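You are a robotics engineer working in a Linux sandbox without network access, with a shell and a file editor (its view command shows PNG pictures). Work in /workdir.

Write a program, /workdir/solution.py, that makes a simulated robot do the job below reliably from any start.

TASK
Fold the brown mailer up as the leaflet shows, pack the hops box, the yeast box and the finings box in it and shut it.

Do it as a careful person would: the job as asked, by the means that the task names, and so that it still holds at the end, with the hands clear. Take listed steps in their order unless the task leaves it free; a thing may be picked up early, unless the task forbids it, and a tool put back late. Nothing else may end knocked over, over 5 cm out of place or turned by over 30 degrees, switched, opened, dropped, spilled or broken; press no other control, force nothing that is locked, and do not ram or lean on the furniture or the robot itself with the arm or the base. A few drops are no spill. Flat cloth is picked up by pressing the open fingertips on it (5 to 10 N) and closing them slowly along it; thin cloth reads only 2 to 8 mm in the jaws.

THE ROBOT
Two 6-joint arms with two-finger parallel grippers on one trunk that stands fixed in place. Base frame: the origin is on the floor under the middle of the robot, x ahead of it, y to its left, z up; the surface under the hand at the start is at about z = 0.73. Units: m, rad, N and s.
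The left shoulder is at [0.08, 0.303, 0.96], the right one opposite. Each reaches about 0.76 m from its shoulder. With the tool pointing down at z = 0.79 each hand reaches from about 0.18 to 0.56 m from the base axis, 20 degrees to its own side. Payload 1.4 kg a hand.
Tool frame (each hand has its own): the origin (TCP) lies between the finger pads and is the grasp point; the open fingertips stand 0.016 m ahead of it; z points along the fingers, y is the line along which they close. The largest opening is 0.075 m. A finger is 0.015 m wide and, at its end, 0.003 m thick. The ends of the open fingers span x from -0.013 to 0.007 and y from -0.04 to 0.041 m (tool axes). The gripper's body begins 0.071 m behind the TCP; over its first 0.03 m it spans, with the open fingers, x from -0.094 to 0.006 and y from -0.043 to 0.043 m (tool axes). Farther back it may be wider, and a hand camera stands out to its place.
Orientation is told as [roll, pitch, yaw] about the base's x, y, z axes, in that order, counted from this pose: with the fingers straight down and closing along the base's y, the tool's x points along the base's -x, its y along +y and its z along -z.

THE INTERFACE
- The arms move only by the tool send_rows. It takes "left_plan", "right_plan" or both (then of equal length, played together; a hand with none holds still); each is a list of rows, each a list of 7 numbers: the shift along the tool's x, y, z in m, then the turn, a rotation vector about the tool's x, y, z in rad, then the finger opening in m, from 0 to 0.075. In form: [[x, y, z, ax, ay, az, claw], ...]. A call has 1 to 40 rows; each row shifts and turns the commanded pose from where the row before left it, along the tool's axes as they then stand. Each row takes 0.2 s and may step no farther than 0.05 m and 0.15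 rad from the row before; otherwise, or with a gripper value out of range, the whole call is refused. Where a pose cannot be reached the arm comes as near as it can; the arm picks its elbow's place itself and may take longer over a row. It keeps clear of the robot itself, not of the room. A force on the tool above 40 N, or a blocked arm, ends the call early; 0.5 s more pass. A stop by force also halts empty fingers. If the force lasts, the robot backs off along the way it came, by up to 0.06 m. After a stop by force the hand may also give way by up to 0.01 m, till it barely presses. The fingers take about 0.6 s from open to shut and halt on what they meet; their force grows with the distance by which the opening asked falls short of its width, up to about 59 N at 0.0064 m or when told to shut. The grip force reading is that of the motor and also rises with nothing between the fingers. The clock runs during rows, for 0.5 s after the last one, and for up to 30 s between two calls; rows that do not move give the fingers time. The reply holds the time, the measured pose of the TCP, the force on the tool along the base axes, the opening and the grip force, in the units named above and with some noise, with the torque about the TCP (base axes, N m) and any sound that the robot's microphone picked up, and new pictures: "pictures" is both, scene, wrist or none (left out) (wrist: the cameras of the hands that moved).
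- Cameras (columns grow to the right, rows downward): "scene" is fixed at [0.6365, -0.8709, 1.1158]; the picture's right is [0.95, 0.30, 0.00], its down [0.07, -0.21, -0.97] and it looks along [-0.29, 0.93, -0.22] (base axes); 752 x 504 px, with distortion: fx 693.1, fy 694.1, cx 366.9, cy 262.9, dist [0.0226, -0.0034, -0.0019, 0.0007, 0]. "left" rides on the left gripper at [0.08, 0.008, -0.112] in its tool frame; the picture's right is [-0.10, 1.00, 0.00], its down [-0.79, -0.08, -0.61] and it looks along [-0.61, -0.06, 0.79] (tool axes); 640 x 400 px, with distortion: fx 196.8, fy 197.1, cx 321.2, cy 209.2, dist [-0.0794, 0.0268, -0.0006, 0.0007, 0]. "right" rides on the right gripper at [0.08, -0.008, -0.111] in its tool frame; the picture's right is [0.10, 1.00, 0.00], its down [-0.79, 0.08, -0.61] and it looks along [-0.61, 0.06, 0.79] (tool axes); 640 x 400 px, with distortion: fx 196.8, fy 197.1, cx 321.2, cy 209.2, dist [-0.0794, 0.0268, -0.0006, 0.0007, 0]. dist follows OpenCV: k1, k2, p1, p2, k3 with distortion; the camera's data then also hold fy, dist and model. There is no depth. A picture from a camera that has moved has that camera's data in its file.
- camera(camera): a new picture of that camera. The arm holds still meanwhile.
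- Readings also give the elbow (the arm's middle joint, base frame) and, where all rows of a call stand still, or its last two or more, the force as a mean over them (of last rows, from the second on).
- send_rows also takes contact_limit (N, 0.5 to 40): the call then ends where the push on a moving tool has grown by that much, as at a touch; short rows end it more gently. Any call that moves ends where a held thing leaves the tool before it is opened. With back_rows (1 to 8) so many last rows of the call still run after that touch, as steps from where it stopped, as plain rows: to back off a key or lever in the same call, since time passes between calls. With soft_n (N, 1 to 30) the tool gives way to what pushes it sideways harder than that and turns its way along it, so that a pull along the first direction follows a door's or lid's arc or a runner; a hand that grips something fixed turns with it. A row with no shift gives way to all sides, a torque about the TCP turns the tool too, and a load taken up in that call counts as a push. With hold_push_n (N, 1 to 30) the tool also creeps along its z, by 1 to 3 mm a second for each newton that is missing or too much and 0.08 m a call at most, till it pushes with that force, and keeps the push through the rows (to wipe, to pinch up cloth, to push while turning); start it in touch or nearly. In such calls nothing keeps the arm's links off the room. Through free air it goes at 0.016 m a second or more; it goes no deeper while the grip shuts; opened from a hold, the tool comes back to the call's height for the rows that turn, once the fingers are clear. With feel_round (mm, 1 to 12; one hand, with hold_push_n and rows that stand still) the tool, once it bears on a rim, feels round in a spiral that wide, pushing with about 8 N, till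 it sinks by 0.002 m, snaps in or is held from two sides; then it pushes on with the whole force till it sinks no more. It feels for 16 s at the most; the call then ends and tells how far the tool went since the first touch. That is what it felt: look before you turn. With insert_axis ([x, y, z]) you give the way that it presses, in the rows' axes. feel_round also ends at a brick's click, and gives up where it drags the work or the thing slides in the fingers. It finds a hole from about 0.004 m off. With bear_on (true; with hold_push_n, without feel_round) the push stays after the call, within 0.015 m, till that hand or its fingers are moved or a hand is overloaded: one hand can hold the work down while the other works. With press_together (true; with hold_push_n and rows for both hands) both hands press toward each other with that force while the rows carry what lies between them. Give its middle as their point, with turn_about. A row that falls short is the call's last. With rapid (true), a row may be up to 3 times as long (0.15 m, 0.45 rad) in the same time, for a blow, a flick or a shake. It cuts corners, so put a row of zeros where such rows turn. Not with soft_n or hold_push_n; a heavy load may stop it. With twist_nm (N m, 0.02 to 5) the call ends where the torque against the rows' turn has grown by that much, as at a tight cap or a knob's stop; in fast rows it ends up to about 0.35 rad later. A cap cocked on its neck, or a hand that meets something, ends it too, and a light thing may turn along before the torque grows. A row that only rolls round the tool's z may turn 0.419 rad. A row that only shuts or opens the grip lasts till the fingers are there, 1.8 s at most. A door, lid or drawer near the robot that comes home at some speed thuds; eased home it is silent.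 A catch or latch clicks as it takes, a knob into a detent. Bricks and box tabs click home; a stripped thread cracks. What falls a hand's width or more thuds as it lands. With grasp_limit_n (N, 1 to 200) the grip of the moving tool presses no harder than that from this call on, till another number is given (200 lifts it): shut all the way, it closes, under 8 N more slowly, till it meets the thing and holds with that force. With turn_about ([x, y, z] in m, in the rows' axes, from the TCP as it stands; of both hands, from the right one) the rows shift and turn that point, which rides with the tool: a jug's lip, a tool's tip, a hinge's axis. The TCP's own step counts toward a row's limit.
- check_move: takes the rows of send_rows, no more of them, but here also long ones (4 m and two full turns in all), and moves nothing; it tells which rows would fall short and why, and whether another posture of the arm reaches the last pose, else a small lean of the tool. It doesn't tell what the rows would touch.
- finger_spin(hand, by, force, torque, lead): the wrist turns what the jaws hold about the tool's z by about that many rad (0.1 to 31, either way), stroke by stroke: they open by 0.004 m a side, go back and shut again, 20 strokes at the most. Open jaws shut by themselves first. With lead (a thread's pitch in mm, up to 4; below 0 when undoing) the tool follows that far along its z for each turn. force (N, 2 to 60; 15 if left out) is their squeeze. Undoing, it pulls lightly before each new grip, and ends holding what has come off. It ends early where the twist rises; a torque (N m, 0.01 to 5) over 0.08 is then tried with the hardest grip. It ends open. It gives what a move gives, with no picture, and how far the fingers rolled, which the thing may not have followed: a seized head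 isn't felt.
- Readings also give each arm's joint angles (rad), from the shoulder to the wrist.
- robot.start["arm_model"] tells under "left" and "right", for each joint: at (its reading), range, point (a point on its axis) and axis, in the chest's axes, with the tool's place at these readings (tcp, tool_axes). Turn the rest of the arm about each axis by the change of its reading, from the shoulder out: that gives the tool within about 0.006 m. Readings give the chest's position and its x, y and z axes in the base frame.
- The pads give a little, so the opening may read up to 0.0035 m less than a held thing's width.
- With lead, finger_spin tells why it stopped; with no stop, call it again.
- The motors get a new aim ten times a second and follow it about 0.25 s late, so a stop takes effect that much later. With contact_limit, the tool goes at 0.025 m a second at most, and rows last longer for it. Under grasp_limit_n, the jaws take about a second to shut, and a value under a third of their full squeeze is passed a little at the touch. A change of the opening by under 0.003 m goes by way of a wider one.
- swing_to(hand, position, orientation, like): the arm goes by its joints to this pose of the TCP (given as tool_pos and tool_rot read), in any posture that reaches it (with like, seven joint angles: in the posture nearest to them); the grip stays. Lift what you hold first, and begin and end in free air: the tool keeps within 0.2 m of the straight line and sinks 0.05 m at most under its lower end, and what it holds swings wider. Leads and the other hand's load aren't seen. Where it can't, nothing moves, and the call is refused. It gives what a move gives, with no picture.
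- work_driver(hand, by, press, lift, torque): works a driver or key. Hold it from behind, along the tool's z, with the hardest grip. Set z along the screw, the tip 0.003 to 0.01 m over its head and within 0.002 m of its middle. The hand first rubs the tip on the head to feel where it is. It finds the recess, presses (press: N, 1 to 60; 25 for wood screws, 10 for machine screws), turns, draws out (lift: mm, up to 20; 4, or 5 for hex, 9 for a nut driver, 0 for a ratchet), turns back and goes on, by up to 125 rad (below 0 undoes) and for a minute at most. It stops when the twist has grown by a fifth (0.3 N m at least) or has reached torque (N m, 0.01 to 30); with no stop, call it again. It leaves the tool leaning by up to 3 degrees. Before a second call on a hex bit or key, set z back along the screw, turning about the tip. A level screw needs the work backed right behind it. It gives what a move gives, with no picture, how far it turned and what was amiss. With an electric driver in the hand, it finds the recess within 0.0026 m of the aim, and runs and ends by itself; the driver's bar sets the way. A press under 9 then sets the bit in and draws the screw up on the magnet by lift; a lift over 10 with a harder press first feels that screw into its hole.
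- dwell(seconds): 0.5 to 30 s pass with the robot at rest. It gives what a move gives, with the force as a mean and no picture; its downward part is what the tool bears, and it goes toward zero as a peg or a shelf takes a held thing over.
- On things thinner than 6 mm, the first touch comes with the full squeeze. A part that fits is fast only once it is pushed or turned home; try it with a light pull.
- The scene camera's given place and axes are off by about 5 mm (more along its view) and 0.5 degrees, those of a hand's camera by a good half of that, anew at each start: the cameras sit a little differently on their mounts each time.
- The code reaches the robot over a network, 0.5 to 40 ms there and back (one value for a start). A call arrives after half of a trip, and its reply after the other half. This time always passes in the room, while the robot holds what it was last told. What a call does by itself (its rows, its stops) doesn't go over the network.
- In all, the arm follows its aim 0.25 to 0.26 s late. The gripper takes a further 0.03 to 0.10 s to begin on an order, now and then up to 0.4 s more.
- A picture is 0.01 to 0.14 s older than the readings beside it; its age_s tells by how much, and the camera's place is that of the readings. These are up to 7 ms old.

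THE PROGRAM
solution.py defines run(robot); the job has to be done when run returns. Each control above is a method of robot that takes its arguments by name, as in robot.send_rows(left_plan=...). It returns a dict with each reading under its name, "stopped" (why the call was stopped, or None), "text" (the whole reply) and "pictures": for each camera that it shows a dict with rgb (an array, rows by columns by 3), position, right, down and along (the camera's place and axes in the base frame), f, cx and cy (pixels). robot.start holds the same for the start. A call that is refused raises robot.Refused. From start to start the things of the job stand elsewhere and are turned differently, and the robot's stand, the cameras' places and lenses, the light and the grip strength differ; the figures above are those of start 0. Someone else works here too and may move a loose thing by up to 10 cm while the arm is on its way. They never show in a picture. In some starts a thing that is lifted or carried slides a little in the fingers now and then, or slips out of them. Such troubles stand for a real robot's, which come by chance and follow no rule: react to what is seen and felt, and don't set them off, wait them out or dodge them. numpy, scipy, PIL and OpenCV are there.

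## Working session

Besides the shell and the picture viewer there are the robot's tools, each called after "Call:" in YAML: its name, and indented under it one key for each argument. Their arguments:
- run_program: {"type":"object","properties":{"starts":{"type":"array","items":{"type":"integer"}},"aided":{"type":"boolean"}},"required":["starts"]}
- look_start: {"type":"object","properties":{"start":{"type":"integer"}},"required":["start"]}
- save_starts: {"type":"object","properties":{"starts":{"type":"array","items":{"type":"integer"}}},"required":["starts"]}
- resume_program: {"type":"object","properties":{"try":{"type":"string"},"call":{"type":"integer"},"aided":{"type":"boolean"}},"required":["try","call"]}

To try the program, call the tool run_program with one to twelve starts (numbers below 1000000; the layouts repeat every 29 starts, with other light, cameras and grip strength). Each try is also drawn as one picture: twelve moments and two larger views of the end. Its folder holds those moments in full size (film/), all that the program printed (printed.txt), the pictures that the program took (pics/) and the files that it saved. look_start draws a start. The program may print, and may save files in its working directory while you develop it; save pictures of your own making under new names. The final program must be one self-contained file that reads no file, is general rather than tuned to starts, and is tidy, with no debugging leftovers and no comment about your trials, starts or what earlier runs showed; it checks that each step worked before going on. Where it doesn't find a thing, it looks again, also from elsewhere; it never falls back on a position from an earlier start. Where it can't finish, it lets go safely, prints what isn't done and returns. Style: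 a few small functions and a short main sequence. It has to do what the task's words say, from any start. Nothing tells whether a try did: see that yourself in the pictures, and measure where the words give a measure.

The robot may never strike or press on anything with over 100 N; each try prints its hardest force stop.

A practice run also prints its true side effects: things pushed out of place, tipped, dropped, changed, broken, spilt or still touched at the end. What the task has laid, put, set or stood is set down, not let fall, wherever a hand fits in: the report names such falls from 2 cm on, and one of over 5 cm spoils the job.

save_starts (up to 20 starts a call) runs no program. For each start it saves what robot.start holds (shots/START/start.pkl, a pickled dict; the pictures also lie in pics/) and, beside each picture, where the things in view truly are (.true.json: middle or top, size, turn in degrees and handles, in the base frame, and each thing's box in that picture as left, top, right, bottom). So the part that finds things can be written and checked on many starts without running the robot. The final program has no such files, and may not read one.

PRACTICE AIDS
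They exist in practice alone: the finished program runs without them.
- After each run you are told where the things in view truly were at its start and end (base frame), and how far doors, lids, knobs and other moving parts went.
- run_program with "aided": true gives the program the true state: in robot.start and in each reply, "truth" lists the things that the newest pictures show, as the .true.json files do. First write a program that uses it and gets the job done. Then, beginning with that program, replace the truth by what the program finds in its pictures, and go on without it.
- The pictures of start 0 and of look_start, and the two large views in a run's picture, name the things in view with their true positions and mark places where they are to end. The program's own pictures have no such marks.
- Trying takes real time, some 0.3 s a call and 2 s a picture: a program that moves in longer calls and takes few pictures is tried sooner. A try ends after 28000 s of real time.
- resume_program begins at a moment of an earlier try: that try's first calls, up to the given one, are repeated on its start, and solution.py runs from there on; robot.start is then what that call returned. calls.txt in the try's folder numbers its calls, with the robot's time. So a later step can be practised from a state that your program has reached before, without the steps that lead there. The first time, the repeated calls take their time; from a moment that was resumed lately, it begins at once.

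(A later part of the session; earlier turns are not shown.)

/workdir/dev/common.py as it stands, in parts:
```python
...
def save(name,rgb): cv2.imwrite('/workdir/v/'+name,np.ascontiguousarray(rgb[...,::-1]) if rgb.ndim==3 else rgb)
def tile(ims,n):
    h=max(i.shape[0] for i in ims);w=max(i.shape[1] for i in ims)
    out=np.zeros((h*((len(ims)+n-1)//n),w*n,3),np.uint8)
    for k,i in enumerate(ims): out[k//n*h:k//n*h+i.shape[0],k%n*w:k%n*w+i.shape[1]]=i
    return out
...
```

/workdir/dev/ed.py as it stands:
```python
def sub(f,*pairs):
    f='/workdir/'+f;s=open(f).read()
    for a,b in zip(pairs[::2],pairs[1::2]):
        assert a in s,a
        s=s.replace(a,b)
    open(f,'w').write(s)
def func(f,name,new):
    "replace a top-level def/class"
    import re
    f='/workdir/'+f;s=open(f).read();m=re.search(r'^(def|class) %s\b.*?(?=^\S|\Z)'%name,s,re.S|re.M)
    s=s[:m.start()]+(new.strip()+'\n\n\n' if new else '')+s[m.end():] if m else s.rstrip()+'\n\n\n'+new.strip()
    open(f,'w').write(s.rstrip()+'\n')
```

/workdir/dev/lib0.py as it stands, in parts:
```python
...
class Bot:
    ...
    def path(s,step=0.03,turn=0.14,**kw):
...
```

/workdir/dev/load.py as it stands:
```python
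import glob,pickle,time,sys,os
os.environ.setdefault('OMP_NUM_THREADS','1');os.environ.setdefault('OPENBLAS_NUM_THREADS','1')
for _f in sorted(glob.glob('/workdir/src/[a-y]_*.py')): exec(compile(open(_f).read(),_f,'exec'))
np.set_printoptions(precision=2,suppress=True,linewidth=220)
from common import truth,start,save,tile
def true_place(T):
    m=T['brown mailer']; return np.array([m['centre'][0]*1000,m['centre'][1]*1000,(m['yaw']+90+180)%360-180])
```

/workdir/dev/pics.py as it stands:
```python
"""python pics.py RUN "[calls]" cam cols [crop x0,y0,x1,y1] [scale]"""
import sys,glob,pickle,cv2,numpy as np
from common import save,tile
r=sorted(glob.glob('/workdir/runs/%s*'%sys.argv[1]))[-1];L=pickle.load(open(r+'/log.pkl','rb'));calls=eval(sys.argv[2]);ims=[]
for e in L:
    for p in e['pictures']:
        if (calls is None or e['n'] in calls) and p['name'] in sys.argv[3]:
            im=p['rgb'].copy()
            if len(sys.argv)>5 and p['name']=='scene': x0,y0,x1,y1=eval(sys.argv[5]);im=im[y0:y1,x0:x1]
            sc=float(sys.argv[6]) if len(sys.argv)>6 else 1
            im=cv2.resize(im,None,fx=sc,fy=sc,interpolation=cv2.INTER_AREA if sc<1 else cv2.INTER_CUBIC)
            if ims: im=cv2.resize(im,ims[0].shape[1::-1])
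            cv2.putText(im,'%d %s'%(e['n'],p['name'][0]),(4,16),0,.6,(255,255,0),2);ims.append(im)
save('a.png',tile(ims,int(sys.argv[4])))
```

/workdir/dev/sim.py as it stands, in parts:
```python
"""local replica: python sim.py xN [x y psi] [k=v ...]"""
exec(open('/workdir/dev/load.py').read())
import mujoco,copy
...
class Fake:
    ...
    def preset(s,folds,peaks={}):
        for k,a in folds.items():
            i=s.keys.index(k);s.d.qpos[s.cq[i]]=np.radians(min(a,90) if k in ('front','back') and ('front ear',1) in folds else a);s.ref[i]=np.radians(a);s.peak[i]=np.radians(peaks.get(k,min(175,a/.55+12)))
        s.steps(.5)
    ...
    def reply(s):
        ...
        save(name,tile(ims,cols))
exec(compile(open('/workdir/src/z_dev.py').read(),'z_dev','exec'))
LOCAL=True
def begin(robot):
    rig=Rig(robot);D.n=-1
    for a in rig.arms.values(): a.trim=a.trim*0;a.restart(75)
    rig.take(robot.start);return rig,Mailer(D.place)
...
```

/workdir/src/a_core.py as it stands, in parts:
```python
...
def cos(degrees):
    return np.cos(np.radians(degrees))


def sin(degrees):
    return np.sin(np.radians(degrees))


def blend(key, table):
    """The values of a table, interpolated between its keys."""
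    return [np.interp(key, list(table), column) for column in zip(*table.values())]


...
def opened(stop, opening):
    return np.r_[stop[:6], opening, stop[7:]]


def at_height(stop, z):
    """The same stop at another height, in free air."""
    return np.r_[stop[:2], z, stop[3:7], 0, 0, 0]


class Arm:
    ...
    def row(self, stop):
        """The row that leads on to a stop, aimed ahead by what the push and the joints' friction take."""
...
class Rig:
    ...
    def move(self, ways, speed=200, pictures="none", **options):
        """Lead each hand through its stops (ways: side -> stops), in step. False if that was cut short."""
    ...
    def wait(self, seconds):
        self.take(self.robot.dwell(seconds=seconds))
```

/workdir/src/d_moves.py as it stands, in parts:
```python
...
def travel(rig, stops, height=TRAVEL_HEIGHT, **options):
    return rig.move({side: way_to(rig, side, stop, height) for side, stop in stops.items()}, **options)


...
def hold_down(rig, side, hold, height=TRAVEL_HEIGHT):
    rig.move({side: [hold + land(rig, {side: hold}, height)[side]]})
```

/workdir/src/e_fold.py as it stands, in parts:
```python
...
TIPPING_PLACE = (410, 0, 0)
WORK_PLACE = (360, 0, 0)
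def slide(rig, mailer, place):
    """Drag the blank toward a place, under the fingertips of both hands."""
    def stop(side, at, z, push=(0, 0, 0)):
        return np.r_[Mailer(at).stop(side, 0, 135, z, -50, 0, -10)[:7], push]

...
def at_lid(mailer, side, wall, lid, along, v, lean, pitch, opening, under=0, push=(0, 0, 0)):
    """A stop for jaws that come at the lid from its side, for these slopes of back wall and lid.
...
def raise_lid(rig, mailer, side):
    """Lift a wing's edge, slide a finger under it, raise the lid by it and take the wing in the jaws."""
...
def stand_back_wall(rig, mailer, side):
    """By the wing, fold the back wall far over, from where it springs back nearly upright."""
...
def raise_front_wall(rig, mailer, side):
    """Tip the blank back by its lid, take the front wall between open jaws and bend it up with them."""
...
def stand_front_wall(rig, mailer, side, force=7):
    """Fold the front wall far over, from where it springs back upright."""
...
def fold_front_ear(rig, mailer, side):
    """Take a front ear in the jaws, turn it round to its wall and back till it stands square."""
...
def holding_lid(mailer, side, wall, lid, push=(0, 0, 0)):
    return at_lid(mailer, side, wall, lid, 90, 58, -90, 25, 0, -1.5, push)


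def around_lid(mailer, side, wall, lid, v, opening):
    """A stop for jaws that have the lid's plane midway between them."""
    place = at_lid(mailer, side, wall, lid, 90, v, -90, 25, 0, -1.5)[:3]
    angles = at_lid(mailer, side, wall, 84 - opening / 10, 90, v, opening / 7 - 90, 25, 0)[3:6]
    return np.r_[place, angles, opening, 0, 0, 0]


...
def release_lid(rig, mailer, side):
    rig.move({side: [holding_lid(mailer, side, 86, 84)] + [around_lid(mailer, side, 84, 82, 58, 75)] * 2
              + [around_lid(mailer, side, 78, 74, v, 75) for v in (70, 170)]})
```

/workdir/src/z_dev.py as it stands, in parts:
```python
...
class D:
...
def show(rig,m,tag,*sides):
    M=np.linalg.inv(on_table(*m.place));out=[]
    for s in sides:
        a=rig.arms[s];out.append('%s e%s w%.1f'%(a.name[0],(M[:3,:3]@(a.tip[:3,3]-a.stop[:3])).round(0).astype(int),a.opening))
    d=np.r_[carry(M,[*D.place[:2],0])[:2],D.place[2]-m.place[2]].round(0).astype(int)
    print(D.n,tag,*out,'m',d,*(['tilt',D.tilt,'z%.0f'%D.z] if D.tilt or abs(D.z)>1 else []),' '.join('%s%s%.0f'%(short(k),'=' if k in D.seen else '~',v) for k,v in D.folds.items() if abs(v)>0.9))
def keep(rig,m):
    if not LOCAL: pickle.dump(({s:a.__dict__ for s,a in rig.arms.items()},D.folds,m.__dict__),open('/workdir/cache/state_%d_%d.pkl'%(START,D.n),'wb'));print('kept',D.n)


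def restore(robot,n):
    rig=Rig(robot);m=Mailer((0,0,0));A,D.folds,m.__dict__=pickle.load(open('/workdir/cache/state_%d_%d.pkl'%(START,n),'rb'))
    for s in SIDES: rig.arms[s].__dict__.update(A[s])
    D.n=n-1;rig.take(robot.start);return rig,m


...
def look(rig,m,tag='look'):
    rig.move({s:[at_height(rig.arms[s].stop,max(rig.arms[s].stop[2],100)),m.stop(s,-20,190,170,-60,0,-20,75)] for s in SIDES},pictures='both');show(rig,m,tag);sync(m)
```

```bash
cd /workdir && python - <<'E'
import sys;sys.path.insert(0,'dev')
from ed import *
func('src/e_fold.py','hold_by_lid','''
def hold_by_lid(rig, mailer, side):
    """Take the lid in the jaws, stand the back wall upright and press the mailer on the table by it."""
    slopes = {0: (90, 84), 75: (mailer.folds["back"], mailer.folds["back"] + mailer.folds["lid"])}
    travel(rig, {side: around_lid(mailer, side, *slopes[75], 170, 75)})
    rig.move({side: [around_lid(mailer, side, *blend(opening, slopes), 58, opening)
                     for opening in (*np.linspace(75, 0, 8), 0, 0)]}, speed=120)
    mailer.place = np.array(WORK_PLACE, float)
    rig.move({side: [holding_lid(mailer, side, 90, 84), holding_lid(mailer, side, 89, 82, (0, 0, -9))]}, speed=60, pictures="both")
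    mailer.folds.update(back=90, lid=-8)
    show(rig, mailer, "lid held", side)
''')
func('src/e_fold.py','fold_back_ear','''
def fold_back_ear(rig, mailer, side):
    """Sweep a back ear round to its wall, from where it springs back square."""
    def beside_ear(turn, radius=45):
        out, inward = radius * cos(turn) + 4.5 * sin(turn), radius * sin(turn) - 4.5 * cos(turn)
        z, lean, pitch = blend(turn, {20: (24, -58, -15), 80: (22, -50, -30), 120: (28, -25, -42), 150: (32, -5, -45)})
        return mailer.stop(side, 61.4 - inward, 95 + out, z, 0, lean, pitch)

    rig.move({side: [at_height(beside_ear(60, 130), 100), at_height(beside_ear(-5, 110), 60), beside_ear(-15, 90)]})
    rig.move({side: [beside_ear(turn) for turn in np.linspace(-25, 156, 13)]}, speed=100, pictures="both")
    show(rig, mailer, "ear", side)
    rig.wait(7)
    rig.move({side: [beside_ear(turn) for turn in (140, 120, 100, 80)] + [beside_ear(65, 70), at_height(beside_ear(70, 85), 90)]})
''')
E
./mk x10; cd dev; python sim.py x13 355 0 0 err=1 seed=2
```

```text
1 look m [0 0 0] FR=50 BA=66 LI=-15
4 lid held l e[-2  0  0] w3.0 m [-3 -4  0] FR=48 BA=90 LI=-9
   #6 r_frontear:r_outer 18, base:l_frontear 61, base:r_frontear 61, l_frontear:l_outer 17
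   #8 base:l_frontear 26, base:r_frontear 26, l_frontear:l_outer 8, r_frontear:r_outer 9
8 over [0. 0. 0.] r e[-4  0 -3] w-0.0 l e[-5  2 -2] w3.0 m [ 6 -2  1] FR=132 BA=101 LI=-21 lfe=-3 lbe=-1 rfe=-3 rbe=-1 rw=-1
   #9 base:l_frontear 21, base:r_frontear 21
9 stood m [ 6 -2  1] FR=76 BA=100 LI=-21 lbe=-1 rbe=-1 rw=-1
   #11 r_backear:r_outer 121, Rbody:r_wing 68, l_backear:l_outer 5, Rcam:r_frontear 77, base:r_backear 34, l_frontear:l_outer 13
11 ear r e[0 0 0] w0.0 m [10  8  2] tilt 1 z2 FR=69 BA=111 LI=-33 ro=-1 rw=4
15 ear r e[4 5 2] w2.8 m [0 5 1] FR=76 BA=100 LI=-21 rfe=160 rw=5
19 look m [0 3 2] FR=77 BA=62 LI=-22 lw=1 rfe=88 rw=5
22 lid held r e[-4  0 -1] w3.0 m [ 1 13  0] FR=74 BA=98 LI=-17 rfe=88
   #23 !beamL 5
   #24 l_backear:l_outer 133, r_backear:r_outer 9, base:l_backear 46, Lbody:l_wing 83, Lcam:l_frontear 53, base:r_backear 15
24 ear l e[-1  3 -2] w-0.0 m [38  4 -3] tilt 2 z4 FR=69 BA=124 LI=-44 lbe=2 lw=158 rfe=88 rbe=-3 ro=2
   #25 r_backear:r_outer 1
   #26 r_backear:r_outer 1, Lbody:l_wing 10, l_backear:l_outer 1
   #27 r_backear:r_outer 1
   #28 r_backear:r_outer 0, l_backear:l_outer 2
28 ear l e[0 0 0] w-0.0 m [38  2 -1] FR=47 BA=122 LI=-41 lfe=12 lbe=1 lw=94 rfe=88
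   #29 l_backear:l_outer 1
   #30 l_backear:l_outer 1
32 look m [21  7 -2] FR=61 BA=60 LI=-23 lfe=12 lbe=1 lw=76 rfe=88 rw=7
sim 135 s in 53 s
```

```bash
cd /workdir
python - <<'E'
import sys;sys.path.insert(0,'dev')
from ed import *
func('src/e_fold.py','fold_back_ear','''
def astride(mailer, side):
    """A stop that presses the card down on both sides of where a side's ears stand."""
    return mailer.stop(side, 0, 88, 4.5, 0, 1, -18, 66, push=(0, 0, -11))


def fold_back_ear(rig, mailer, side):
    """Sweep a back ear round to its wall, from where it springs back square."""
    def beside_ear(turn, radius=46):
        out, inward = radius * cos(turn) + 4.5 * sin(turn), radius * sin(turn) - 4.5 * cos(turn)
        u, z = 61.4 + 20 * cos(wall) - inward * sin(wall), 1.5 + 20 * sin(wall) + inward * cos(wall)
        return mailer.stop(side, u, 95 + out, max(z, 16), *blend(turn, {0: (5, -55, -10), 140: (30, -30, -22)}))

    wall = mailer.folds["back"]
    travel(rig, {side: beside_ear(-15, 90)}, 90)
    rig.move({side: [beside_ear(turn) for turn in np.linspace(-25, 156, 13)]}, speed=100, pictures="both")
    show(rig, mailer, "ear", side)
    rig.wait(7)
    rig.move({side: [beside_ear(turn) for turn in (140, 120, 100, 80)] + [beside_ear(65, 70), at_height(beside_ear(70, 85), 90)]})
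''')
E
cat > dev/x13.py <<'E'
def trial(robot):
    robot.preset({'back':70,'front':76,'lid':-15},{'back':135,'lid':30,'front':135})
    rig,m=begin(robot);D.m=m;s=1;look(rig,m)
    for s in SIDES:
        hold_down(rig,s,astride(m,s))
        fold_back_ear(rig,m,-s);fold_front_ear(rig,m,-s);look(rig,m)
E
cat > dev/x10.py <<'E'
def trial(robot):
    rig,m=begin(robot);D.m=m;s=1
    slide(rig,m,(325,0,0));look(rig,m)
    raise_lid(rig,m,s)
    if rig.arms[s].opening<0.5: return
    stand_back_wall(rig,m,s);look(rig,m)
    slide(rig,m,TIPPING_PLACE);look(rig,m);keep(rig,m)
    raise_front_wall(rig,m,-s);look(rig,m);keep(rig,m)
    if m.folds['front']<20: return
    hold_by_lid(rig,m,s);keep(rig,m)
    for F in (7,12,17):
        stand_front_wall(rig,m,-s,F);m.folds=dict(D.folds);keep(rig,m)
        if m.folds['front']<65: return
    release_lid(rig,m,s);look(rig,m);keep(rig,m)
    for s in SIDES:
        hold_down(rig,s,astride(m,s))
        fold_back_ear(rig,m,-s);fold_front_ear(rig,m,-s);look(rig,m);keep(rig,m)
E
python - <<'E'
import sys;sys.path.insert(0,'/workdir/dev')
from ed import *
sub('src/z_dev.py',"m.stop(s,-20,190,170,-60,0,-20,75)] for s in SIDES},pictures='both')","m.stop(s,-70,200,190,-50,0,-35,75)] for s in SIDES},pictures='both')")
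E
./mk x10; cd dev; python sim.py x13 360 0 0 err=1 seed=2
```

```text
1 look m [0 0 0] FR=76 BA=66 LI=-15
6 ear r e[ 0 -1  0] w-0.0 m [0 0 0] FR=76 BA=61 LI=-16 rbe=151
   #10 !arms -9
10 ear r e[ 2 -5  1] w2.6 m [0 0 0] FR=75 BA=59 LI=-17 rfe=156 rbe=89
   #12 !arms -12
13 look m [1 1 0] FR=74 BA=58 LI=-17 rfe=90 rbe=89
18 ear l e[0 1 0] w-0.0 m [1 1 0] FR=75 BA=54 LI=-17 lbe=153 rfe=90 rbe=89
   #22 !beamL 9, !arms -10
22 ear l e[3 7 1] w2.6 m [3 3 0] FR=73 BA=56 LI=-18 lfe=155 lbe=88 rfe=90 rbe=88
   #24 !arms -9
25 look m [ 4  2 -1] FR=70 BA=54 LI=-18 lfe=90 lbe=87 rfe=90 rbe=88
sim 101 s in 16 s
```

Call:
run_program:
  starts: [6]
  aided: true

```text
start 6: the program ran to its end; ended at 279 s after 81 calls; force stops 0; side effects: none; picture: runs/039_start6/film.png
truly, at the start (base frame, m): brown mailer middle [0.391, -0.047, 0.731], turned -92.0 degrees; hops box middle [0.602, 0.195, 0.738], turned -26.0 degrees; brown mailer inside top [0.395, -0.047, 0.733], turned -92.0 degrees; yeast box middle [0.543, -0.317, 0.738], turned -75.0 degrees; finings box middle [0.689, -0.358, 0.738], turned -34.0 degrees; brown mailer right inner wall middle [0.383, -0.255, 0.731], turned to 0.0 degrees (shut 90.0, open 0.0); brown mailer right wall top middle [0.385, -0.218, 0.731], turned to 0.0 degrees (shut 90.0, open 0.0); brown mailer right front ear middle [0.292, -0.166, 0.731], turned to -0.0 degrees (shut 90.0, open 0.0); brown mailer right outer wall middle [0.386, -0.18, 0.731], turned to 0.0 degrees (shut 90.0, open 0.0); brown mailer left front ear middle [0.301, 0.079, 0.731], turned to -0.0 degrees (shut 90.0, open 0.0); brown mailer right back ear middle [0.481, -0.173, 0.731], turned to 0.0 degrees (shut 90.0, open 0.0); brown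 mailer front wall middle [0.295, -0.043, 0.731], turned to 0.0 degrees (shut 90.0, open 0.0); brown mailer left outer wall middle [0.396, 0.086, 0.731], turned to 0.0 degrees (shut 90.0, open 0.0); brown mailer left wall top middle [0.398, 0.124, 0.731], turned to 0.0 degrees (shut 90.0, open 0.0); brown mailer left inner wall middle [0.399, 0.161, 0.731], turned to 0.0 degrees (shut 90.0, open 0.0); brown mailer back wall middle [0.487, -0.051, 0.731], turned to -0.0 degrees (shut 90.0, open 0.0)
truly, at the end (base frame, m): brown mailer middle [0.359, -0.006, 0.731], turned -89.0 degrees; hops box middle [0.601, 0.151, 0.738], turned -15.0 degrees; brown mailer inside top [0.363, -0.006, 0.733], turned -89.0 degrees; yeast box middle [0.543, -0.317, 0.738], turned -75.0 degrees; finings box middle [0.689, -0.358, 0.738], turned -34.0 degrees; brown mailer left front ear middle [0.319, 0.087, 0.768], turned to 93.1 degrees (shut 90.0, open 0.0); brown mailer right front ear middle [0.323, -0.099, 0.768], turned to 94.7 degrees (shut 90.0, open 0.0); brown mailer right inner wall middle [0.363, -0.214, 0.732], turned to 0.1 degrees (shut 90.0, open 0.0); brown mailer left inner wall middle [0.355, 0.202, 0.732], turned to 0.1 degrees (shut 90.0, open 0.0); brown mailer right wall top middle [0.362, -0.177, 0.732], turned to 0.1 degrees (shut 90.0, open 0.0); brown mailer left wall top middle [0.356, 0.165, 0.732], turned to 0.2 degrees (shut 90.0, open 0.0); brown mailer right outer wall middle [0.361, -0.139, 0.732], turned to 0.4 degrees (shut 90.0, open 0.0); brown mailer left outer wall middle [0.356, 0.127, 0.732], turned to 0.3 degrees (shut 90.0, open 0.0); brown mailer right back ear middle [0.409, -0.099, 0.773], turned to 91.6 degrees (shut 90.0, open 0.0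); brown mailer right lid wing middle [0.482, -0.116, 0.846], turned to -0.0 degrees (shut 90.0, open 0.0); brown mailer left back ear middle [0.406, 0.09, 0.773], turned to 90.3 degrees (shut 90.0, open 0.0)
truly, parts that move: brown mailer right inner wall turns from 90 (shut) to 0 (open) degrees: 0 at the start, 0 to 0.5 on the way, 0.1 at the end; brown mailer right wall top turns from 90 (shut) to 0 (open) degrees: 0 at the start, -0.5 to 0.4 on the way, 0.1 at the end; brown mailer right front ear turns from 90 (shut) to 0 (open) degrees: -0 at the start, -11.2 to 159.9 on the way, 94.7 at the end; brown mailer right outer wall turns from 90 (shut) to 0 (open) degrees: 0 at the start, -0.2 to 0.6 on the way, 0.4 at the end; brown mailer left front ear turns from 90 (shut) to 0 (open) degrees: -0 at the start, -11.2 to 159.5 on the way, 93.1 at the end; brown mailer right back ear turns from 90 (shut) to 0 (open) degrees: 0 at the start, -5.5 to 157.1 on the way, 91.6 at the end; brown mailer front wall turns from 90 (shut) to 0 (open) degrees: 0 at the start, 0 to 141.7 on the way, 83.2 at the end; brown mailer left outer wall turns from 90 (shut) to 0 (open) degrees: 0 at the start, 0 to 0.5 on the way, 0.3 at the end
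6 look m [-62  42   2] 
10 lifted l e[-3 -2 -3] w60.3 m [0 1 0] lw=35
12 wing m [ 0  1 -1] lw=12
16 pinched l e[ 4  2 -1] w2.2 m [0 1 0] BA=50 LI=11 lw=16
22 over [-2.5, 3.8, 11.1] l e[-7  0  1] w2.2 m [-6  1  1] BA~50 LI=-33 lbe=-6 lw=-15 rbe=-6
25 look m [ 5  1 -2] BA~88 LI~-10 lbe~-1 rbe=-1
29 look m [70  4  2] BA~88 LI~-10 lbe=-1 rbe~-1
kept 29
31 tipped l e[-1  1  0] w0.0 m [3 0 0] tilt 18 z20 BA=64 LI=-12 lbe=-1 rbe~-1
32 pinched r e[5 2 5] w8.5 m [ 4  0 -2] tilt 11 z12 FR=29 BA=58 LI=-13 lbe=-1 rbe~-1
34 bent r e[12  6  0] w2.2 m [23  8  0] tilt 9 z11 FR=94 BA=59 LI~-13 lbe~-1 rbe=-1
37 look m [-21   1   0] FR~53 BA~61 LI~-13 lbe~-1 rbe=-1
kept 37
40 lid held l e[ 0  2 -4] w2.2 m [-1 -7  1] FR~53 BA=89 LI=-7 TU=1 lbe=-1 rbe~-1
kept 40
   #41 right hand out of reach, approached as far as the arm can: row 12 (row 12: the arm would meet the robot's body; short by 0.027 m and 0.0 rad)
44 over [-4.8, -0.5, 4.7] r e[-6 -3 -3] w0.0 l e[-1  2 -4] w2.2 m [ 1 -7  1] FR=136 BA=90 LI=-9 TU=1 lfe=-2 lbe=-1 rfe=-2 rbe=-1
45 stood m [ 0 -7  1] FR=80 BA=90 LI=-9 TU=1 lfe=-1 lbe=-1 rfe=-1 rbe~-1
kept 45
49 over [-3.8, -0.8, 6.2] r e[-3 -3 -3] w0.0 l e[-1  2 -4] w2.2 m [ 1 -7  1] FR=139 BA=91 LI=-9 TU=1 lfe=-6 lbe=-1 rfe=-6 rbe=-1
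50 stood m [ 0 -7  1] FR=82 BA=91 LI=-9 TU=1 lfe=-1 lbe=-1 rfe=-1 rbe~-1
kept 50
54 over [-3.8, 0.5, 8.1] r e[ 0 -1 -4] w0.0 l e[-2  2 -4] w2.2 m [ 0 -7  1] FR=142 BA=91 LI=-10 lfe=-11 lbe=-1 rfe=-11 rbe=-1
55 stood m [ 0 -7  1] FR=84 BA=91 LI=-10 lfe=-1 lbe=-1 rfe=-1 rbe~-1
kept 55
57 look m [ 0 -6  1] FR~84 BA~77 LI~-10 lfe=-1 lbe~-1 rfe=-1 rbe=-1
kept 57
62 ear r e[2 4 3] w0.0 m [0 0 0] FR=84 BA=68 LI=-10 lfe=-1 lbe=-1 rfe=-1 rbe=157
66 ear r e[0 1 0] w1.9 m [ 0  0 -1] FR=84 BA=68 LI~-10 lfe=-1 lbe=-1 rfe=160 rbe=92
69 look m [0 0 0] FR~84 BA~68 LI~-10 lfe=-1 lbe~-1 rfe=95 rbe=92
kept 69
74 ear l e[0 0 0] w0.0 m [0 0 0] FR=84 BA=68 LI~-11 lfe=-1 lbe=154 rfe=95 rbe=92
78 ear l e[1 0 0] w2.2 m [-1  0  0] FR=83 BA=68 LI~-11 lfe=158 lbe=90 rfe=95 rbe=92
81 look m [-1  0  0] FR~83 BA~68 LI~-11 lfe=93 lbe=90 rfe=95 rbe=92
kept 81
```

```bash
cd /workdir
python - <<'E'
import pickle,numpy as np
np.set_printoptions(precision=1,suppress=True,linewidth=200)
L=pickle.load(open('/workdir/runs/039_start6/log.pkl','rb'))
for e in L[31:43]:
    print(e['n'],e['tips'][-1][:3,3],e['stops'][-1][:7],e['force'][-1])
import sys;sys.path.insert(0,'dev')
from ed import *
func('src/e_fold.py','roll_side','''
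def roll_side(rig, mailer, side):
    """Raise a side flap and roll it over the ears till its tabs click, while the other hand holds the lid."""
    def under_flap(turn, force=0.6):
        lean, below = blend(turn, {15: (-52, 20), 60: (-35, 6), 90: (-22, 3)})
        return mailer.stop(side, -3, 98.3 + 127 * cos(turn) + below * sin(turn), 1.5 + 127 * sin(turn) - below * cos(turn),
                           0, lean, -25, push=(0, -force * sin(turn), force * cos(turn)))

    def on_inner_wall(turn):
        lean, opening, radius = blend(turn, {110: (-20, 0, 54), 140: (-10, 0, 50), 150: (-10, 70, 48), 180: (-18, 68, 46),
                                             200: (-14, 56, 46), 225: (-7, 44, 48), 250: (0, 28, 50), 270: (0, 10, 52)})
        return mailer.stop(side, -3, 91.3 + radius * cos(turn) + 2 * sin(turn), 70.5 + radius * sin(turn) - 3 * cos(turn),
                           0, lean, -28, opening, -1, (0, -1.5 * max(sin(turn), 0), 2 * cos(turn)))

    hold = rig.arms[-side].stop
    travel(rig, {side: mailer.stop(side, -3, 262, 20, 0, -52, -25)}, 100)
    rig.move({-side: [at_lid(mailer, -side, 88, 80, 95, 83, -90, 16, 0, -1.5)]}, speed=60, pictures="both")
    show(rig, mailer, "tilted", -side)
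    rig.move({side: [under_flap(16, 0)]}, speed=80)
    rig.move({side: [under_flap(26), under_flap(32)], -side: [at_height(hold, hold[2]), hold]}, speed=60, pictures="both")
    show(rig, mailer, "under", -side)
    for part in np.split(np.linspace(40, 95, 8), 2):
        rig.move({side: [under_flap(turn) for turn in part]}, speed=100, pictures="both")
        show(rig, mailer, "flap", side)
    for part in ((110, 125, 140, 150, 150, 150, 150), (165, 180), (190, 200, 208, 216, 225), (233, 241, 250, 260, 270, 270)):
        rig.move({side: [on_inner_wall(turn) for turn in part]}, speed=40, pictures="both", grasp_limit_n=25)
        show(rig, mailer, "roll %d" % part[-1], side)
    rig.move({side: [opened(on_inner_wall(270), 0)] * 4}, pictures="both")
    show(rig, mailer, "pinch", side)
    rig.move({side: [opened(on_inner_wall(270), 50)] * 3 + [at_height(opened(on_inner_wall(270), 50), 110)]}, pictures="both", grasp_limit_n=200)
    show(rig, mailer, "free", side)
''')
E
cat > dev/x14.py <<'E'
def trial(robot):
    if LOCAL:
        robot.preset({'back':72,'front':84,'lid':-11,**{(k,s):92 for s in SIDES for k in ('front ear','back ear')}},{'back':135,'lid':30,'front':140})
        rig,m=begin(robot);look(rig,m)
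    else: rig,m=restore(robot,81)
    D.m=m;s=-1
    hold_by_lid(rig,m,s);keep(rig,m);roll_side(rig,m,-s);keep(rig,m);release_lid(rig,m,s);look(rig,m);keep(rig,m)
E
./mk x14; cd dev; python sim.py x14 360 0 0
```

```text
31 [296.8 -50.1  34. ] [297.9 -49.1  35.6  89.  -28.  -28.   75. ] [0.4, 0.0, 2.5]
32 [321.7 -47.8  41.4] [316.7 -49.4  36.   89.  -38.  -28.    0. ] [2.0, 0.7, -2.8]
33 [323.1 -46.   51.6] [315.1 -49.4  43.   89.  -35.  -28.    0. ] [0.8, 1.9, -1.3]
34 [326.  -43.8  49.6] [314.1 -50.   49.6  90.   18.  -28.    0. ] [-4.0, -1.0, 3.0]
35 [320.2 -44.9  50. ] [314.1 -50.   49.6  90.   18.  -28.    0. ] [-5.5, -2.1, 2.7]
36 [267.  -46.4  91.3] [263.  -50.   88.4  90.  -20.  -28.   20. ] [-0.5, 0.4, -3.1]
37 [ 292.2 -200.6  189.5] [ 290. -200.  190.   50.    0.  -35.   75.] [-0.5, 0.9, -3.8]
38 [ 289.8 -199.9  189.5] [ 290. -200.  190.   50.    0.  -35.   75.] [1.3, 1.0, -2.6]
39 [ 289.9 -199.8  189.7] [ 290. -200.  190.   50.    0.  -35.   75.] [0.4, 0.6, -2.1]
40 [ 289.9 -199.8  189.8] [ 290. -200.  190.   50.    0.  -35.   75.] [0.7, 0.6, -1.6]
41 [236.5 -22.9  61.3] [237.4 -22.   35.3  90.   -4.  -20.    0. ] [-0.4, -0.6, 2.4]
42 [331.4 -25.   38. ] [338.3 -22.   40.6  90.  -10.  -20.    0. ] [-5.5, -2.3, 5.0]
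1 look m [0 0 0] FR=84 BA=72 LI=-11 lfe=92 lbe=92 rfe=92 rbe=92
4 lid held r e[-1  0  0] w3.0 m [0 1 0] FR=84 BA=90 LI=-8 lfe=92 lbe=92 rfe=92 rbe=92
6 tilted r e[ 0  0 -1] w3.0 m [ 3  0 -2] tilt 9 z15 FR=84 BA=88 LI=-8 lfe=92 lbe=92 rfe=92 rbe=92 ro=8
8 under r e[0 0 0] w3.0 m [0 0 0] FR=84 BA=89 LI=-7 lfe=92 lbe=92 lo=21 lt=10 li=9 rfe=92 rbe=92
9 flap l e[0 0 0] w-0.0 m [0 0 0] FR=84 BA=89 LI=-7 lfe=92 lbe=92 lo=57 lt=7 li=7 rfe=92 rbe=92
   #10 l_backear:l_outer 0
10 flap l e[0 0 0] w-0.0 m [0 0 0] FR=84 BA=89 LI=-7 lfe=92 lbe=92 lo=90 lt=7 li=6 rfe=92 rbe=92
   #11 l_backear:l_outer 2
11 roll 150 l e[ 1 -3  1] w70.0 m [0 0 0] FR=84 BA=88 LI=-6 lfe=92 lbe=92 lo=86 lt=59 li=13 rfe=92 rbe=92
12 roll 180 l e[ 1 -1  0] w68.0 m [0 0 0] FR=84 BA=88 LI=-6 lfe=92 lbe=92 lo=85 lt=83 li=13 rfe=92 rbe=92
   #13 l_frontear:l_inner 11, l_backear:l_outer 2, l_backear:l_top 6, l_frontear:l_top 2
13 roll 225 l e[0 1 0] w44.1 m [0 0 0] FR=88 BA=88 LI=-6 lfe=95 lbe=91 lo=90 lt=83 li=53 rfe=92 rbe=92
   #14 l_frontear:l_top 25, l_backear:l_top 29, l_frontear:l_inner 1, l_backear:l_inner 1, base:l_inner 14, l_frontear:l_outer 4 / sound: click
14 roll 270 l e[1 1 0] w10.3 m [0 0 0] FR=88 BA=88 LI=-7 lfe=90 lbe=90 lo=90 lt=88 li=91 rfe=92 rbe=92
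   #15 base:l_inner 23, l_frontear:l_outer 1, l_backear:l_outer 2
15 pinch l e[1 1 0] w9.9 m [0 0 0] FR=88 BA=88 LI=-7 lfe=90 lbe=90 lo=90 lt=89 li=92 rfe=92 rbe=92
   #16 base:l_inner 10, l_frontear:l_outer 0, l_backear:l_outer 1
16 free l e[0 1 0] w50.0 m [1 0 0] FR=88 BA=88 LI=-7 lfe=90 lbe=90 lo=90 lt=89 li=91 rfe=92 rbe=92
   #17 l_backear:l_outer 1
   #18 l_backear:l_outer 1
18 look m [ 1  1 -1] FR=88 BA=88 LI=-11 lfe=90 lbe=90 lo=90 lt=88 li=91 rfe=92 rbe=92
sim 39 s in 9 s
```

Call:
resume_program:
  try: "runs/039_start6"
  call: 81
  aided: true

```text
start 6: the program ran to its end; ended at 317 s after 17 calls; force stops 0; side effects: none; picture: runs/040_start6/film.png
truly, at the start (base frame, m): brown mailer middle [0.391, -0.047, 0.731], turned -92.0 degrees; hops box middle [0.602, 0.195, 0.738], turned -26.0 degrees; brown mailer inside top [0.395, -0.047, 0.733], turned -92.0 degrees; yeast box middle [0.543, -0.317, 0.738], turned -75.0 degrees; finings box middle [0.689, -0.358, 0.738], turned -34.0 degrees; brown mailer right inner wall middle [0.383, -0.255, 0.731], turned to 0.0 degrees (shut 90.0, open 0.0); brown mailer right wall top middle [0.385, -0.218, 0.731], turned to 0.0 degrees (shut 90.0, open 0.0); brown mailer right front ear middle [0.292, -0.166, 0.731], turned to -0.0 degrees (shut 90.0, open 0.0); brown mailer right outer wall middle [0.386, -0.18, 0.731], turned to 0.0 degrees (shut 90.0, open 0.0); brown mailer left front ear middle [0.301, 0.079, 0.731], turned to -0.0 degrees (shut 90.0, open 0.0); brown mailer right back ear middle [0.481, -0.173, 0.731], turned to 0.0 degrees (shut 90.0, open 0.0); brown mailer front wall middle [0.295, -0.043, 0.731], turned to 0.0 degrees (shut 90.0, open 0.0); brown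 mailer left outer wall middle [0.396, 0.086, 0.731], turned to 0.0 degrees (shut 90.0, open 0.0); brown mailer left wall top middle [0.398, 0.124, 0.731], turned to 0.0 degrees (shut 90.0, open 0.0); brown mailer left inner wall middle [0.399, 0.161, 0.731], turned to 0.0 degrees (shut 90.0, open 0.0); brown mailer back wall middle [0.487, -0.051, 0.731], turned to -0.0 degrees (shut 90.0, open 0.0)
truly, at the end (base frame, m): brown mailer middle [0.362, 0.0, 0.731], turned -89.0 degrees; hops box middle [0.601, 0.151, 0.738], turned -15.0 degrees; brown mailer inside top [0.366, 0.0, 0.733], turned -89.0 degrees; yeast box middle [0.543, -0.317, 0.738], turned -75.0 degrees; finings box middle [0.689, -0.358, 0.738], turned -34.0 degrees; brown mailer left inner wall middle [0.36, 0.154, 0.808], turned to 1.4 degrees (shut 90.0, open 0.0); brown mailer left wall top middle [0.36, 0.157, 0.771], turned to 62.0 degrees (shut 90.0, open 0.0); brown mailer left front ear middle [0.315, 0.102, 0.771], turned to 74.2 degrees (shut 90.0, open 0.0); brown mailer right front ear middle [0.318, -0.094, 0.771], turned to 94.4 degrees (shut 90.0, open 0.0); brown mailer left outer wall middle [0.36, 0.128, 0.749], turned to 31.2 degrees (shut 90.0, open 0.0); brown mailer left lid wing middle [0.461, 0.114, 0.854], turned to -2.4 degrees (shut 90.0, open 0.0); brown mailer right lid wing middle [0.464, -0.112, 0.855], turned to 0.1 degrees (shut 90.0, open 0.0); brown mailer right inner wall middle [0.365, -0.208, 0.732], turned to 0.1 degrees (shut 90.0, open 0.0); brown mailer right wall top middle [0.364, -0.171, 0.732], turned to 0.2 degrees (shut 90.0, open 0.0); brown mailer right outer wall middle [0.364, -0.133, 0.732], turned to 0.2 degrees (shut 90.0, open 0.0); brown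 mailer left back ear middle [0.402, 0.095, 0.77], turned to 90.3 degrees (shut 90.0, open 0.0)
truly, parts that move: brown mailer right inner wall turns from 90 (shut) to 0 (open) degrees: 0 at the start, 0 to 0.5 on the way, 0.1 at the end; brown mailer right wall top turns from 90 (shut) to 0 (open) degrees: 0 at the start, -0.5 to 0.4 on the way, 0.2 at the end; brown mailer right front ear turns from 90 (shut) to 0 (open) degrees: -0 at the start, -11.2 to 159.9 on the way, 94.4 at the end; brown mailer right outer wall turns from 90 (shut) to 0 (open) degrees: 0 at the start, -0.2 to 8 on the way, 0.2 at the end; brown mailer left front ear turns from 90 (shut) to 0 (open) degrees: -0 at the start, -11.2 to 159.5 on the way, 74.2 at the end; brown mailer right back ear turns from 90 (shut) to 0 (open) degrees: 0 at the start, -5.5 to 157.1 on the way, 91.4 at the end; brown mailer front wall turns from 90 (shut) to 0 (open) degrees: 0 at the start, 0 to 141.7 on the way, 72.7 at the end; brown mailer left outer wall turns from 90 (shut) to 0 (open) degrees: 0 at the start, 0 to 85.9 on the way, 31.2 at the end
84 lid held r e[-1  1 -2] w2.2 m [1 1 0] FR=83 BA=91 LI=-9 lfe=93 lbe~90 rfe=94 rbe=92
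kept 84
86 tilted r e[0 0 0] w2.2 m [ 4  1 -1] tilt 8 z15 FR~83 BA=90 LI=-10 lfe=93 lbe~90 rfe=94 rbe=92 ro=8
88 under r e[ 0  1 -2] w2.2 m [4 3 1] FR=83 BA=92 LI=-10 lfe=93 lbe=90 lo=22 li=8 rfe=94 rbe=92
89 flap l e[3 0 0] w0.0 m [4 3 1] FR~83 BA=92 LI=-10 lfe=93 lbe=90 lo=58 lt=8 li=7 rfe~94 rbe=92
90 flap l e[ 0  1 -1] w0.0 m [4 3 1] FR~83 BA=92 LI=-10 lfe=93 lbe=90 lo=86 lt=13 li=12 lw=-2 rfe~94 rbe=92
91 roll 150 l e[-2  3 -3] w70.7 m [4 3 1] FR=83 BA=92 LI=-9 lfe=93 lbe=90 lo=72 lt=25 li=2 lw=-2 rfe~94 rbe~92
92 roll 180 l e[ -4  43 -13] w69.9 m [5 0 1] FR=83 BA=92 LI=-10 lfe=93 lbe=90 lo=31 lt=51 li=4 lw=-2 rfe~94 rbe=92
93 roll 225 l e[-6 49 -6] w44.0 m [ 6 -4  2] FR=83 BA=92 LI=-9 lfe=66 lbe=90 lo=20 lt=119 li=-2 lw=-2 rfe~94 rbe=91
94 roll 270 l e[-8 53 -1] w12.6 m [ 6 -5  2] FR=80 BA=92 LI=-9 lfe=34 lbe=90 lo=8 lt=112 li=-5 lw=-2 rfe~94 rbe=91
95 pinch l e[-8 57 -1] w2.6 m [ 6 -6  3] FR=80 BA=92 LI=-9 lfe=31 lbe=90 lo=6 lt=108 li=-8 lw=-2 rfe~94 rbe=91
96 free l e[ 5  1 -1] w50.3 m [ 3 -1  0] FR=73 BA~92 LI=-10 lfe=74 lbe=90 lo=45 lt=70 li=1 lw=-2 rfe~94 rbe=91
kept 96
98 look m [2 0 1] FR~73 BA~77 LI~-10 lfe=74 lbe=90 lo=31 lt=62 li=1 lw=-2 rfe=94 rbe~91
kept 98
```

```bash
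cd /workdir/dev && python pics.py 040 "[88,90,91,92]" scene 4 "130,80,480,480" 1.1
```

```text
(no output)
```

View /workdir/v/a.png

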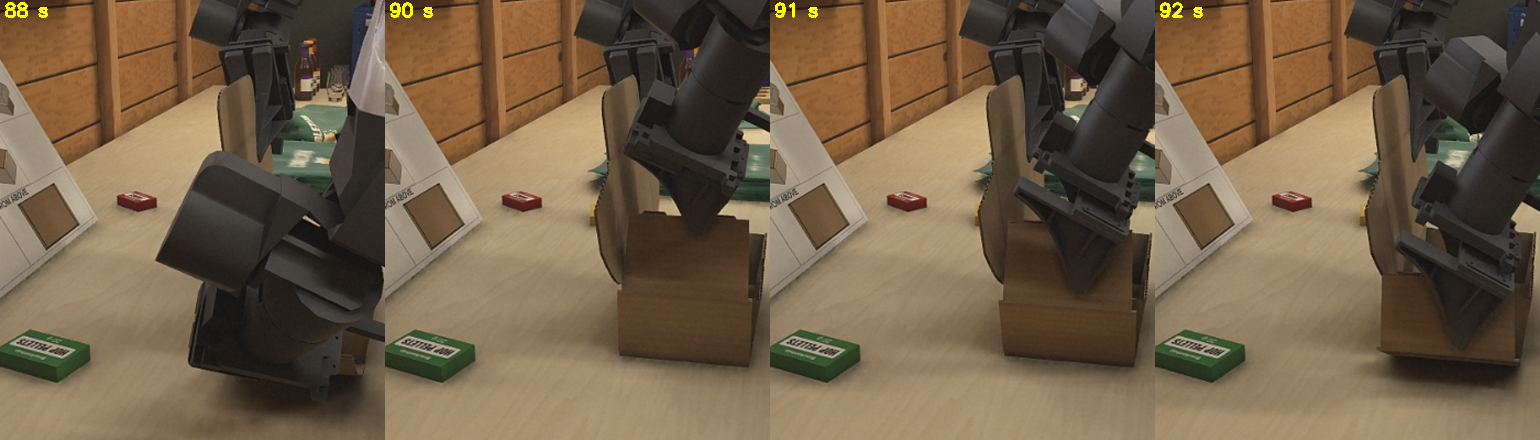

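```bash
cd /workdir && python - <<'E'
import sys;sys.path.insert(0,'dev')
from ed import *
sub('src/e_fold.py','lean, below = blend(turn, {15: (-52, 20), 60: (-35, 6), 90: (-22, 3)})','lean, below, opening = blend(turn, {15: (-52, 20, 0), 35: (-44, 14, 0), 60: (-35, 6, 50), 85: (-22, 3, 70)})',
'0, lean, -25, push=(0, -force','0, lean, -25, opening, -1, (0, -force',
'{110: (-20, 0, 54), 140: (-10, 0, 50), 150: (-10, 70, 48), 180: (-18, 68, 46),','{110: (-20, 70, 52), 150: (-12, 70, 44), 180: (-18, 68, 42),',
'((110, 125, 140, 150, 150, 150, 150), (165, 180), (190, 200, 208, 216, 225), (233, 241, 250, 260, 270, 270))','((110, 125), (140, 150), (165, 180), (190, 200), (208, 216, 225), (233, 241, 250), (260, 270, 270))')
E
cat > dev/x15.py <<'E'
def trial(robot):
    rig,m=restore(robot,84)
    D.m=m;s=-1
    roll_side(rig,m,-s);keep(rig,m);release_lid(rig,m,s);look(rig,m);keep(rig,m)
E
./mk x15
```

```text
(no output)
```

Call:
resume_program:
  try: "runs/040_start6"
  call: 84
  aided: true

```text
start 6: the program ran to its end; ended at 316 s after 17 calls; force stops 0; side effects: none; picture: runs/041_start6/film.png
truly, at the start (base frame, m): brown mailer middle [0.391, -0.047, 0.731], turned -92.0 degrees; hops box middle [0.602, 0.195, 0.738], turned -26.0 degrees; brown mailer inside top [0.395, -0.047, 0.733], turned -92.0 degrees; yeast box middle [0.543, -0.317, 0.738], turned -75.0 degrees; finings box middle [0.689, -0.358, 0.738], turned -34.0 degrees; brown mailer right inner wall middle [0.383, -0.255, 0.731], turned to 0.0 degrees (shut 90.0, open 0.0); brown mailer right wall top middle [0.385, -0.218, 0.731], turned to 0.0 degrees (shut 90.0, open 0.0); brown mailer right front ear middle [0.292, -0.166, 0.731], turned to -0.0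 degrees (shut 90.0, open 0.0); brown mailer right outer wall middle [0.386, -0.18, 0.731], turned to 0.0 degrees (shut 90.0, open 0.0); brown mailer left front ear middle [0.301, 0.079, 0.731], turned to -0.0 degrees (shut 90.0, open 0.0); brown mailer right back ear middle [0.481, -0.173, 0.731], turned to 0.0 degrees (shut 90.0, open 0.0); brown mailer front wall middle [0.295, -0.043, 0.731], turned to 0.0 degrees (shut 90.0, open 0.0); brown mailer left outer wall middle [0.396, 0.086, 0.731], turned to 0.0 degrees (shut 90.0, open 0.0); brown mailer left wall top middle [0.398, 0.124, 0.731], turned to 0.0 degrees (shut 90.0, open 0.0); brown mailer left inner wall middle [0.399, 0.161, 0.731], turned to 0.0 degrees (shut 90.0, open 0.0); brown mailer back wall middle [0.487, -0.051, 0.731], turned to -0.0 degrees (shut 90.0, open 0.0)
truly, at the end (base frame, m): brown mailer middle [0.364, 0.002, 0.731], turned -89.0 degrees; hops box middle [0.601, 0.151, 0.738], turned -15.0 degrees; brown mailer inside top [0.368, 0.002, 0.733], turned -89.0 degrees; yeast box middle [0.543, -0.317, 0.738], turned -75.0 degrees; finings box middle [0.689, -0.358, 0.738], turned -34.0 degrees; brown mailer left inner wall middle [0.363, 0.113, 0.807], turned to 56.6 degrees (shut 90.0, open 0.0); brown mailer left wall top middle [0.362, 0.144, 0.789], turned to 45.8 degrees (shut 90.0, open 0.0); brown mailer left front ear middle [0.325, 0.098, 0.767], turned to 88.4 degrees (shut 90.0, open 0.0); brown mailer right front ear middle [0.327, -0.091, 0.767], turned to 94.4 degrees (shut 90.0, open 0.0); brown mailer left outer wall middle [0.362, 0.123, 0.758], turned to 50.8 degrees (shut 90.0, open 0.0); brown mailer left lid wing middle [0.463, 0.116, 0.854], turned to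 -2.4 degrees (shut 90.0, open 0.0); brown mailer right lid wing middle [0.464, -0.11, 0.855], turned to -0.0 degrees (shut 90.0, open 0.0); brown mailer right inner wall middle [0.366, -0.206, 0.732], turned to 0.2 degrees (shut 90.0, open 0.0); brown mailer right wall top middle [0.365, -0.169, 0.732], turned to 0.1 degrees (shut 90.0, open 0.0); brown mailer left back ear middle [0.404, 0.098, 0.77], turned to 89.5 degrees (shut 90.0, open 0.0); brown mailer right outer wall middle [0.365, -0.131, 0.732], turned to 0.4 degrees (shut 90.0, open 0.0)
truly, parts that move: brown mailer right inner wall turns from 90 (shut) to 0 (open) degrees: 0 at the start, 0 to 0.2 on the way, 0.2 at the end; brown mailer right wall top turns from 90 (shut) to 0 (open) degrees: 0 at the start, 0 to 0.1 on the way, 0.1 at the end; brown mailer right front ear turns from 90 (shut) to 0 (open) degrees: -0 at the start, -0 to 94.7 on the way, 94.4 at the end; brown mailer right outer wall turns from 90 (shut) to 0 (open) degrees: 0 at the start, 0 to 8 on the way, 0.4 at the end; brown mailer left front ear turns from 90 (shut) to 0 (open) degrees: -0 at the start, -0 to 93.1 on the way, 88.4 at the end; brown mailer right back ear turns from 90 (shut) to 0 (open) degrees: 0 at the start, 0 to 91.6 on the way, 91.4 at the end; brown mailer front wall turns from 90 (shut) to 0 (open) degrees: 0 at the start, 0 to 84.2 on the way, 84.1 at the end; brown mailer left outer wall turns from 90 (shut) to 0 (open) degrees: 0 at the start, 0 to 90.4 on the way, 50.8 at the end
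86 tilted r e[0 1 0] w2.2 m [ 4  1 -1] tilt 8 z14 FR~83 BA=90 LI=-10 lfe=93 lbe~90 rfe=94 rbe=92 ro=8
88 under r e[ 0  1 -1] w2.2 m [4 3 1] FR=83 BA=92 LI=-9 lfe=93 lbe=90 lo=22 li=9 rfe=94 rbe=92
89 flap l e[ 3 -1  1] w53.3 m [4 3 1] FR~83 BA=92 LI=-10 lfe=93 lbe=90 lo=59 lt=7 li=7 rfe=94 rbe=92
90 flap l e[ 2  1 -1] w69.6 m [4 3 1] FR~83 BA=92 LI=-10 lfe=93 lbe=90 lo=86 lt=13 li=13 lw=-1 rfe~94 rbe=92
91 roll 125 l e[ 0  1 -1] w69.6 m [4 3 1] FR=83 BA~92 LI=-9 lfe=93 lbe=90 lo=90 lt=33 li=15 lw=-3 rfe~94 rbe=92
92 roll 150 l e[0 0 0] w69.6 m [4 3 1] FR=83 BA=92 LI=-9 lfe=93 lbe=90 lo=90 lt=55 li=14 lw=-2 rfe~94 rbe~92
93 roll 180 l e[-1  2 -1] w68.1 m [4 3 1] FR=83 BA=92 LI=-9 lfe=93 lbe=90 lo=90 lt=72 li=24 lw=-2 rfe~94 rbe=92
94 roll 200 l e[ 1  2 -1] w61.1 m [4 3 1] FR=83 BA=91 LI=-8 lfe=93 lbe=90 lo=89 lt=75 li=36 lw=-2 rfe~94 rbe=92
95 roll 225 l e[ 2  3 -1] w44.0 m [4 3 1] FR=83 BA=91 LI=-8 lfe=93 lbe=90 lo=90 lt=84 li=54 lw=-2 rfe~94 rbe=92
96 roll 250 l e[2 3 0] w26.6 m [4 2 1] FR=84 BA=91 LI=-8 lfe=92 lbe=90 lo=90 lt=88 li=74 lw=-2 rfe~94 rbe=92
97 roll 270 l e[ 3 -1  4] w20.4 m [4 2 1] FR=84 BA=91 LI=-8 lfe=92 lbe=90 lo=90 lt=81 li=86 lw=-2 rfe~94 rbe=92
98 pinch l e[4 4 2] w8.9 m [4 2 1] FR=84 BA=91 LI=-8 lfe=90 lbe=90 lo=90 lt=69 li=111 lw=-2 rfe~94 rbe=92
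99 free l e[ 1 -2 -1] w50.3 m [4 2 1] FR=84 BA~91 LI=-9 lfe=88 lbe=90 lo=51 lt=46 li=57 lw=-2 rfe~94 rbe=91
kept 99
101 look m [4 2 1] FR~84 BA~78 LI~-10 lfe=88 lbe=90 lo=51 lt=46 li=57 lw=-2 rfe=94 rbe~91
kept 101
```

```bash
cd /workdir/dev && python - <<'E'
import pickle,cv2,numpy as np
from common import save,tile
L=pickle.load(open('/workdir/runs/041_start6/log.pkl','rb'));ims=[]
for e in L:
    if e['n'] in (96,98):
        for p in e['pictures']:
            if p['name']=='left': ims.append(cv2.resize(p['rgb'][60:300,200:440],None,fx=3,fy=3,interpolation=cv2.INTER_CUBIC))
save('a.png',tile(ims,2))
E
cd ..; cat > dev/x15.py <<'E'
def trial(robot):
    rig,m=restore(robot,99);D.n=98
    D.m=m;s=1
    def P(z,o=0,f=0,lean=0): return m.stop(s,-3,96,z,0,lean,-28,o,0,(0,0,-f))
    L=pickle.load(open('/workdir/runs/041_start6/log.pkl','rb'));st=[e for e in L if e['n']==98][0]['stops'][1];rig.arms[1].row(st)
    for f in (4,8,14,20):
        rig.move({s:[P(17,0,f)]},pictures='both');show(rig,m,'down %d %s'%(f,rig.reply['left_ft_force']),s)
    for g in (59,8):
        rig.move({s:[P(17,0,14)]*4},pictures='both',grasp_limit_n=g);show(rig,m,'grip %d %s'%(g,rig.reply['left_ft_force']),s)
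    for o in (12,16,30):
        rig.move({s:[P(17,o,0)]*3},pictures='both');show(rig,m,'open %d'%o,s)
E
./mk x15
```

```text
(no output)
```

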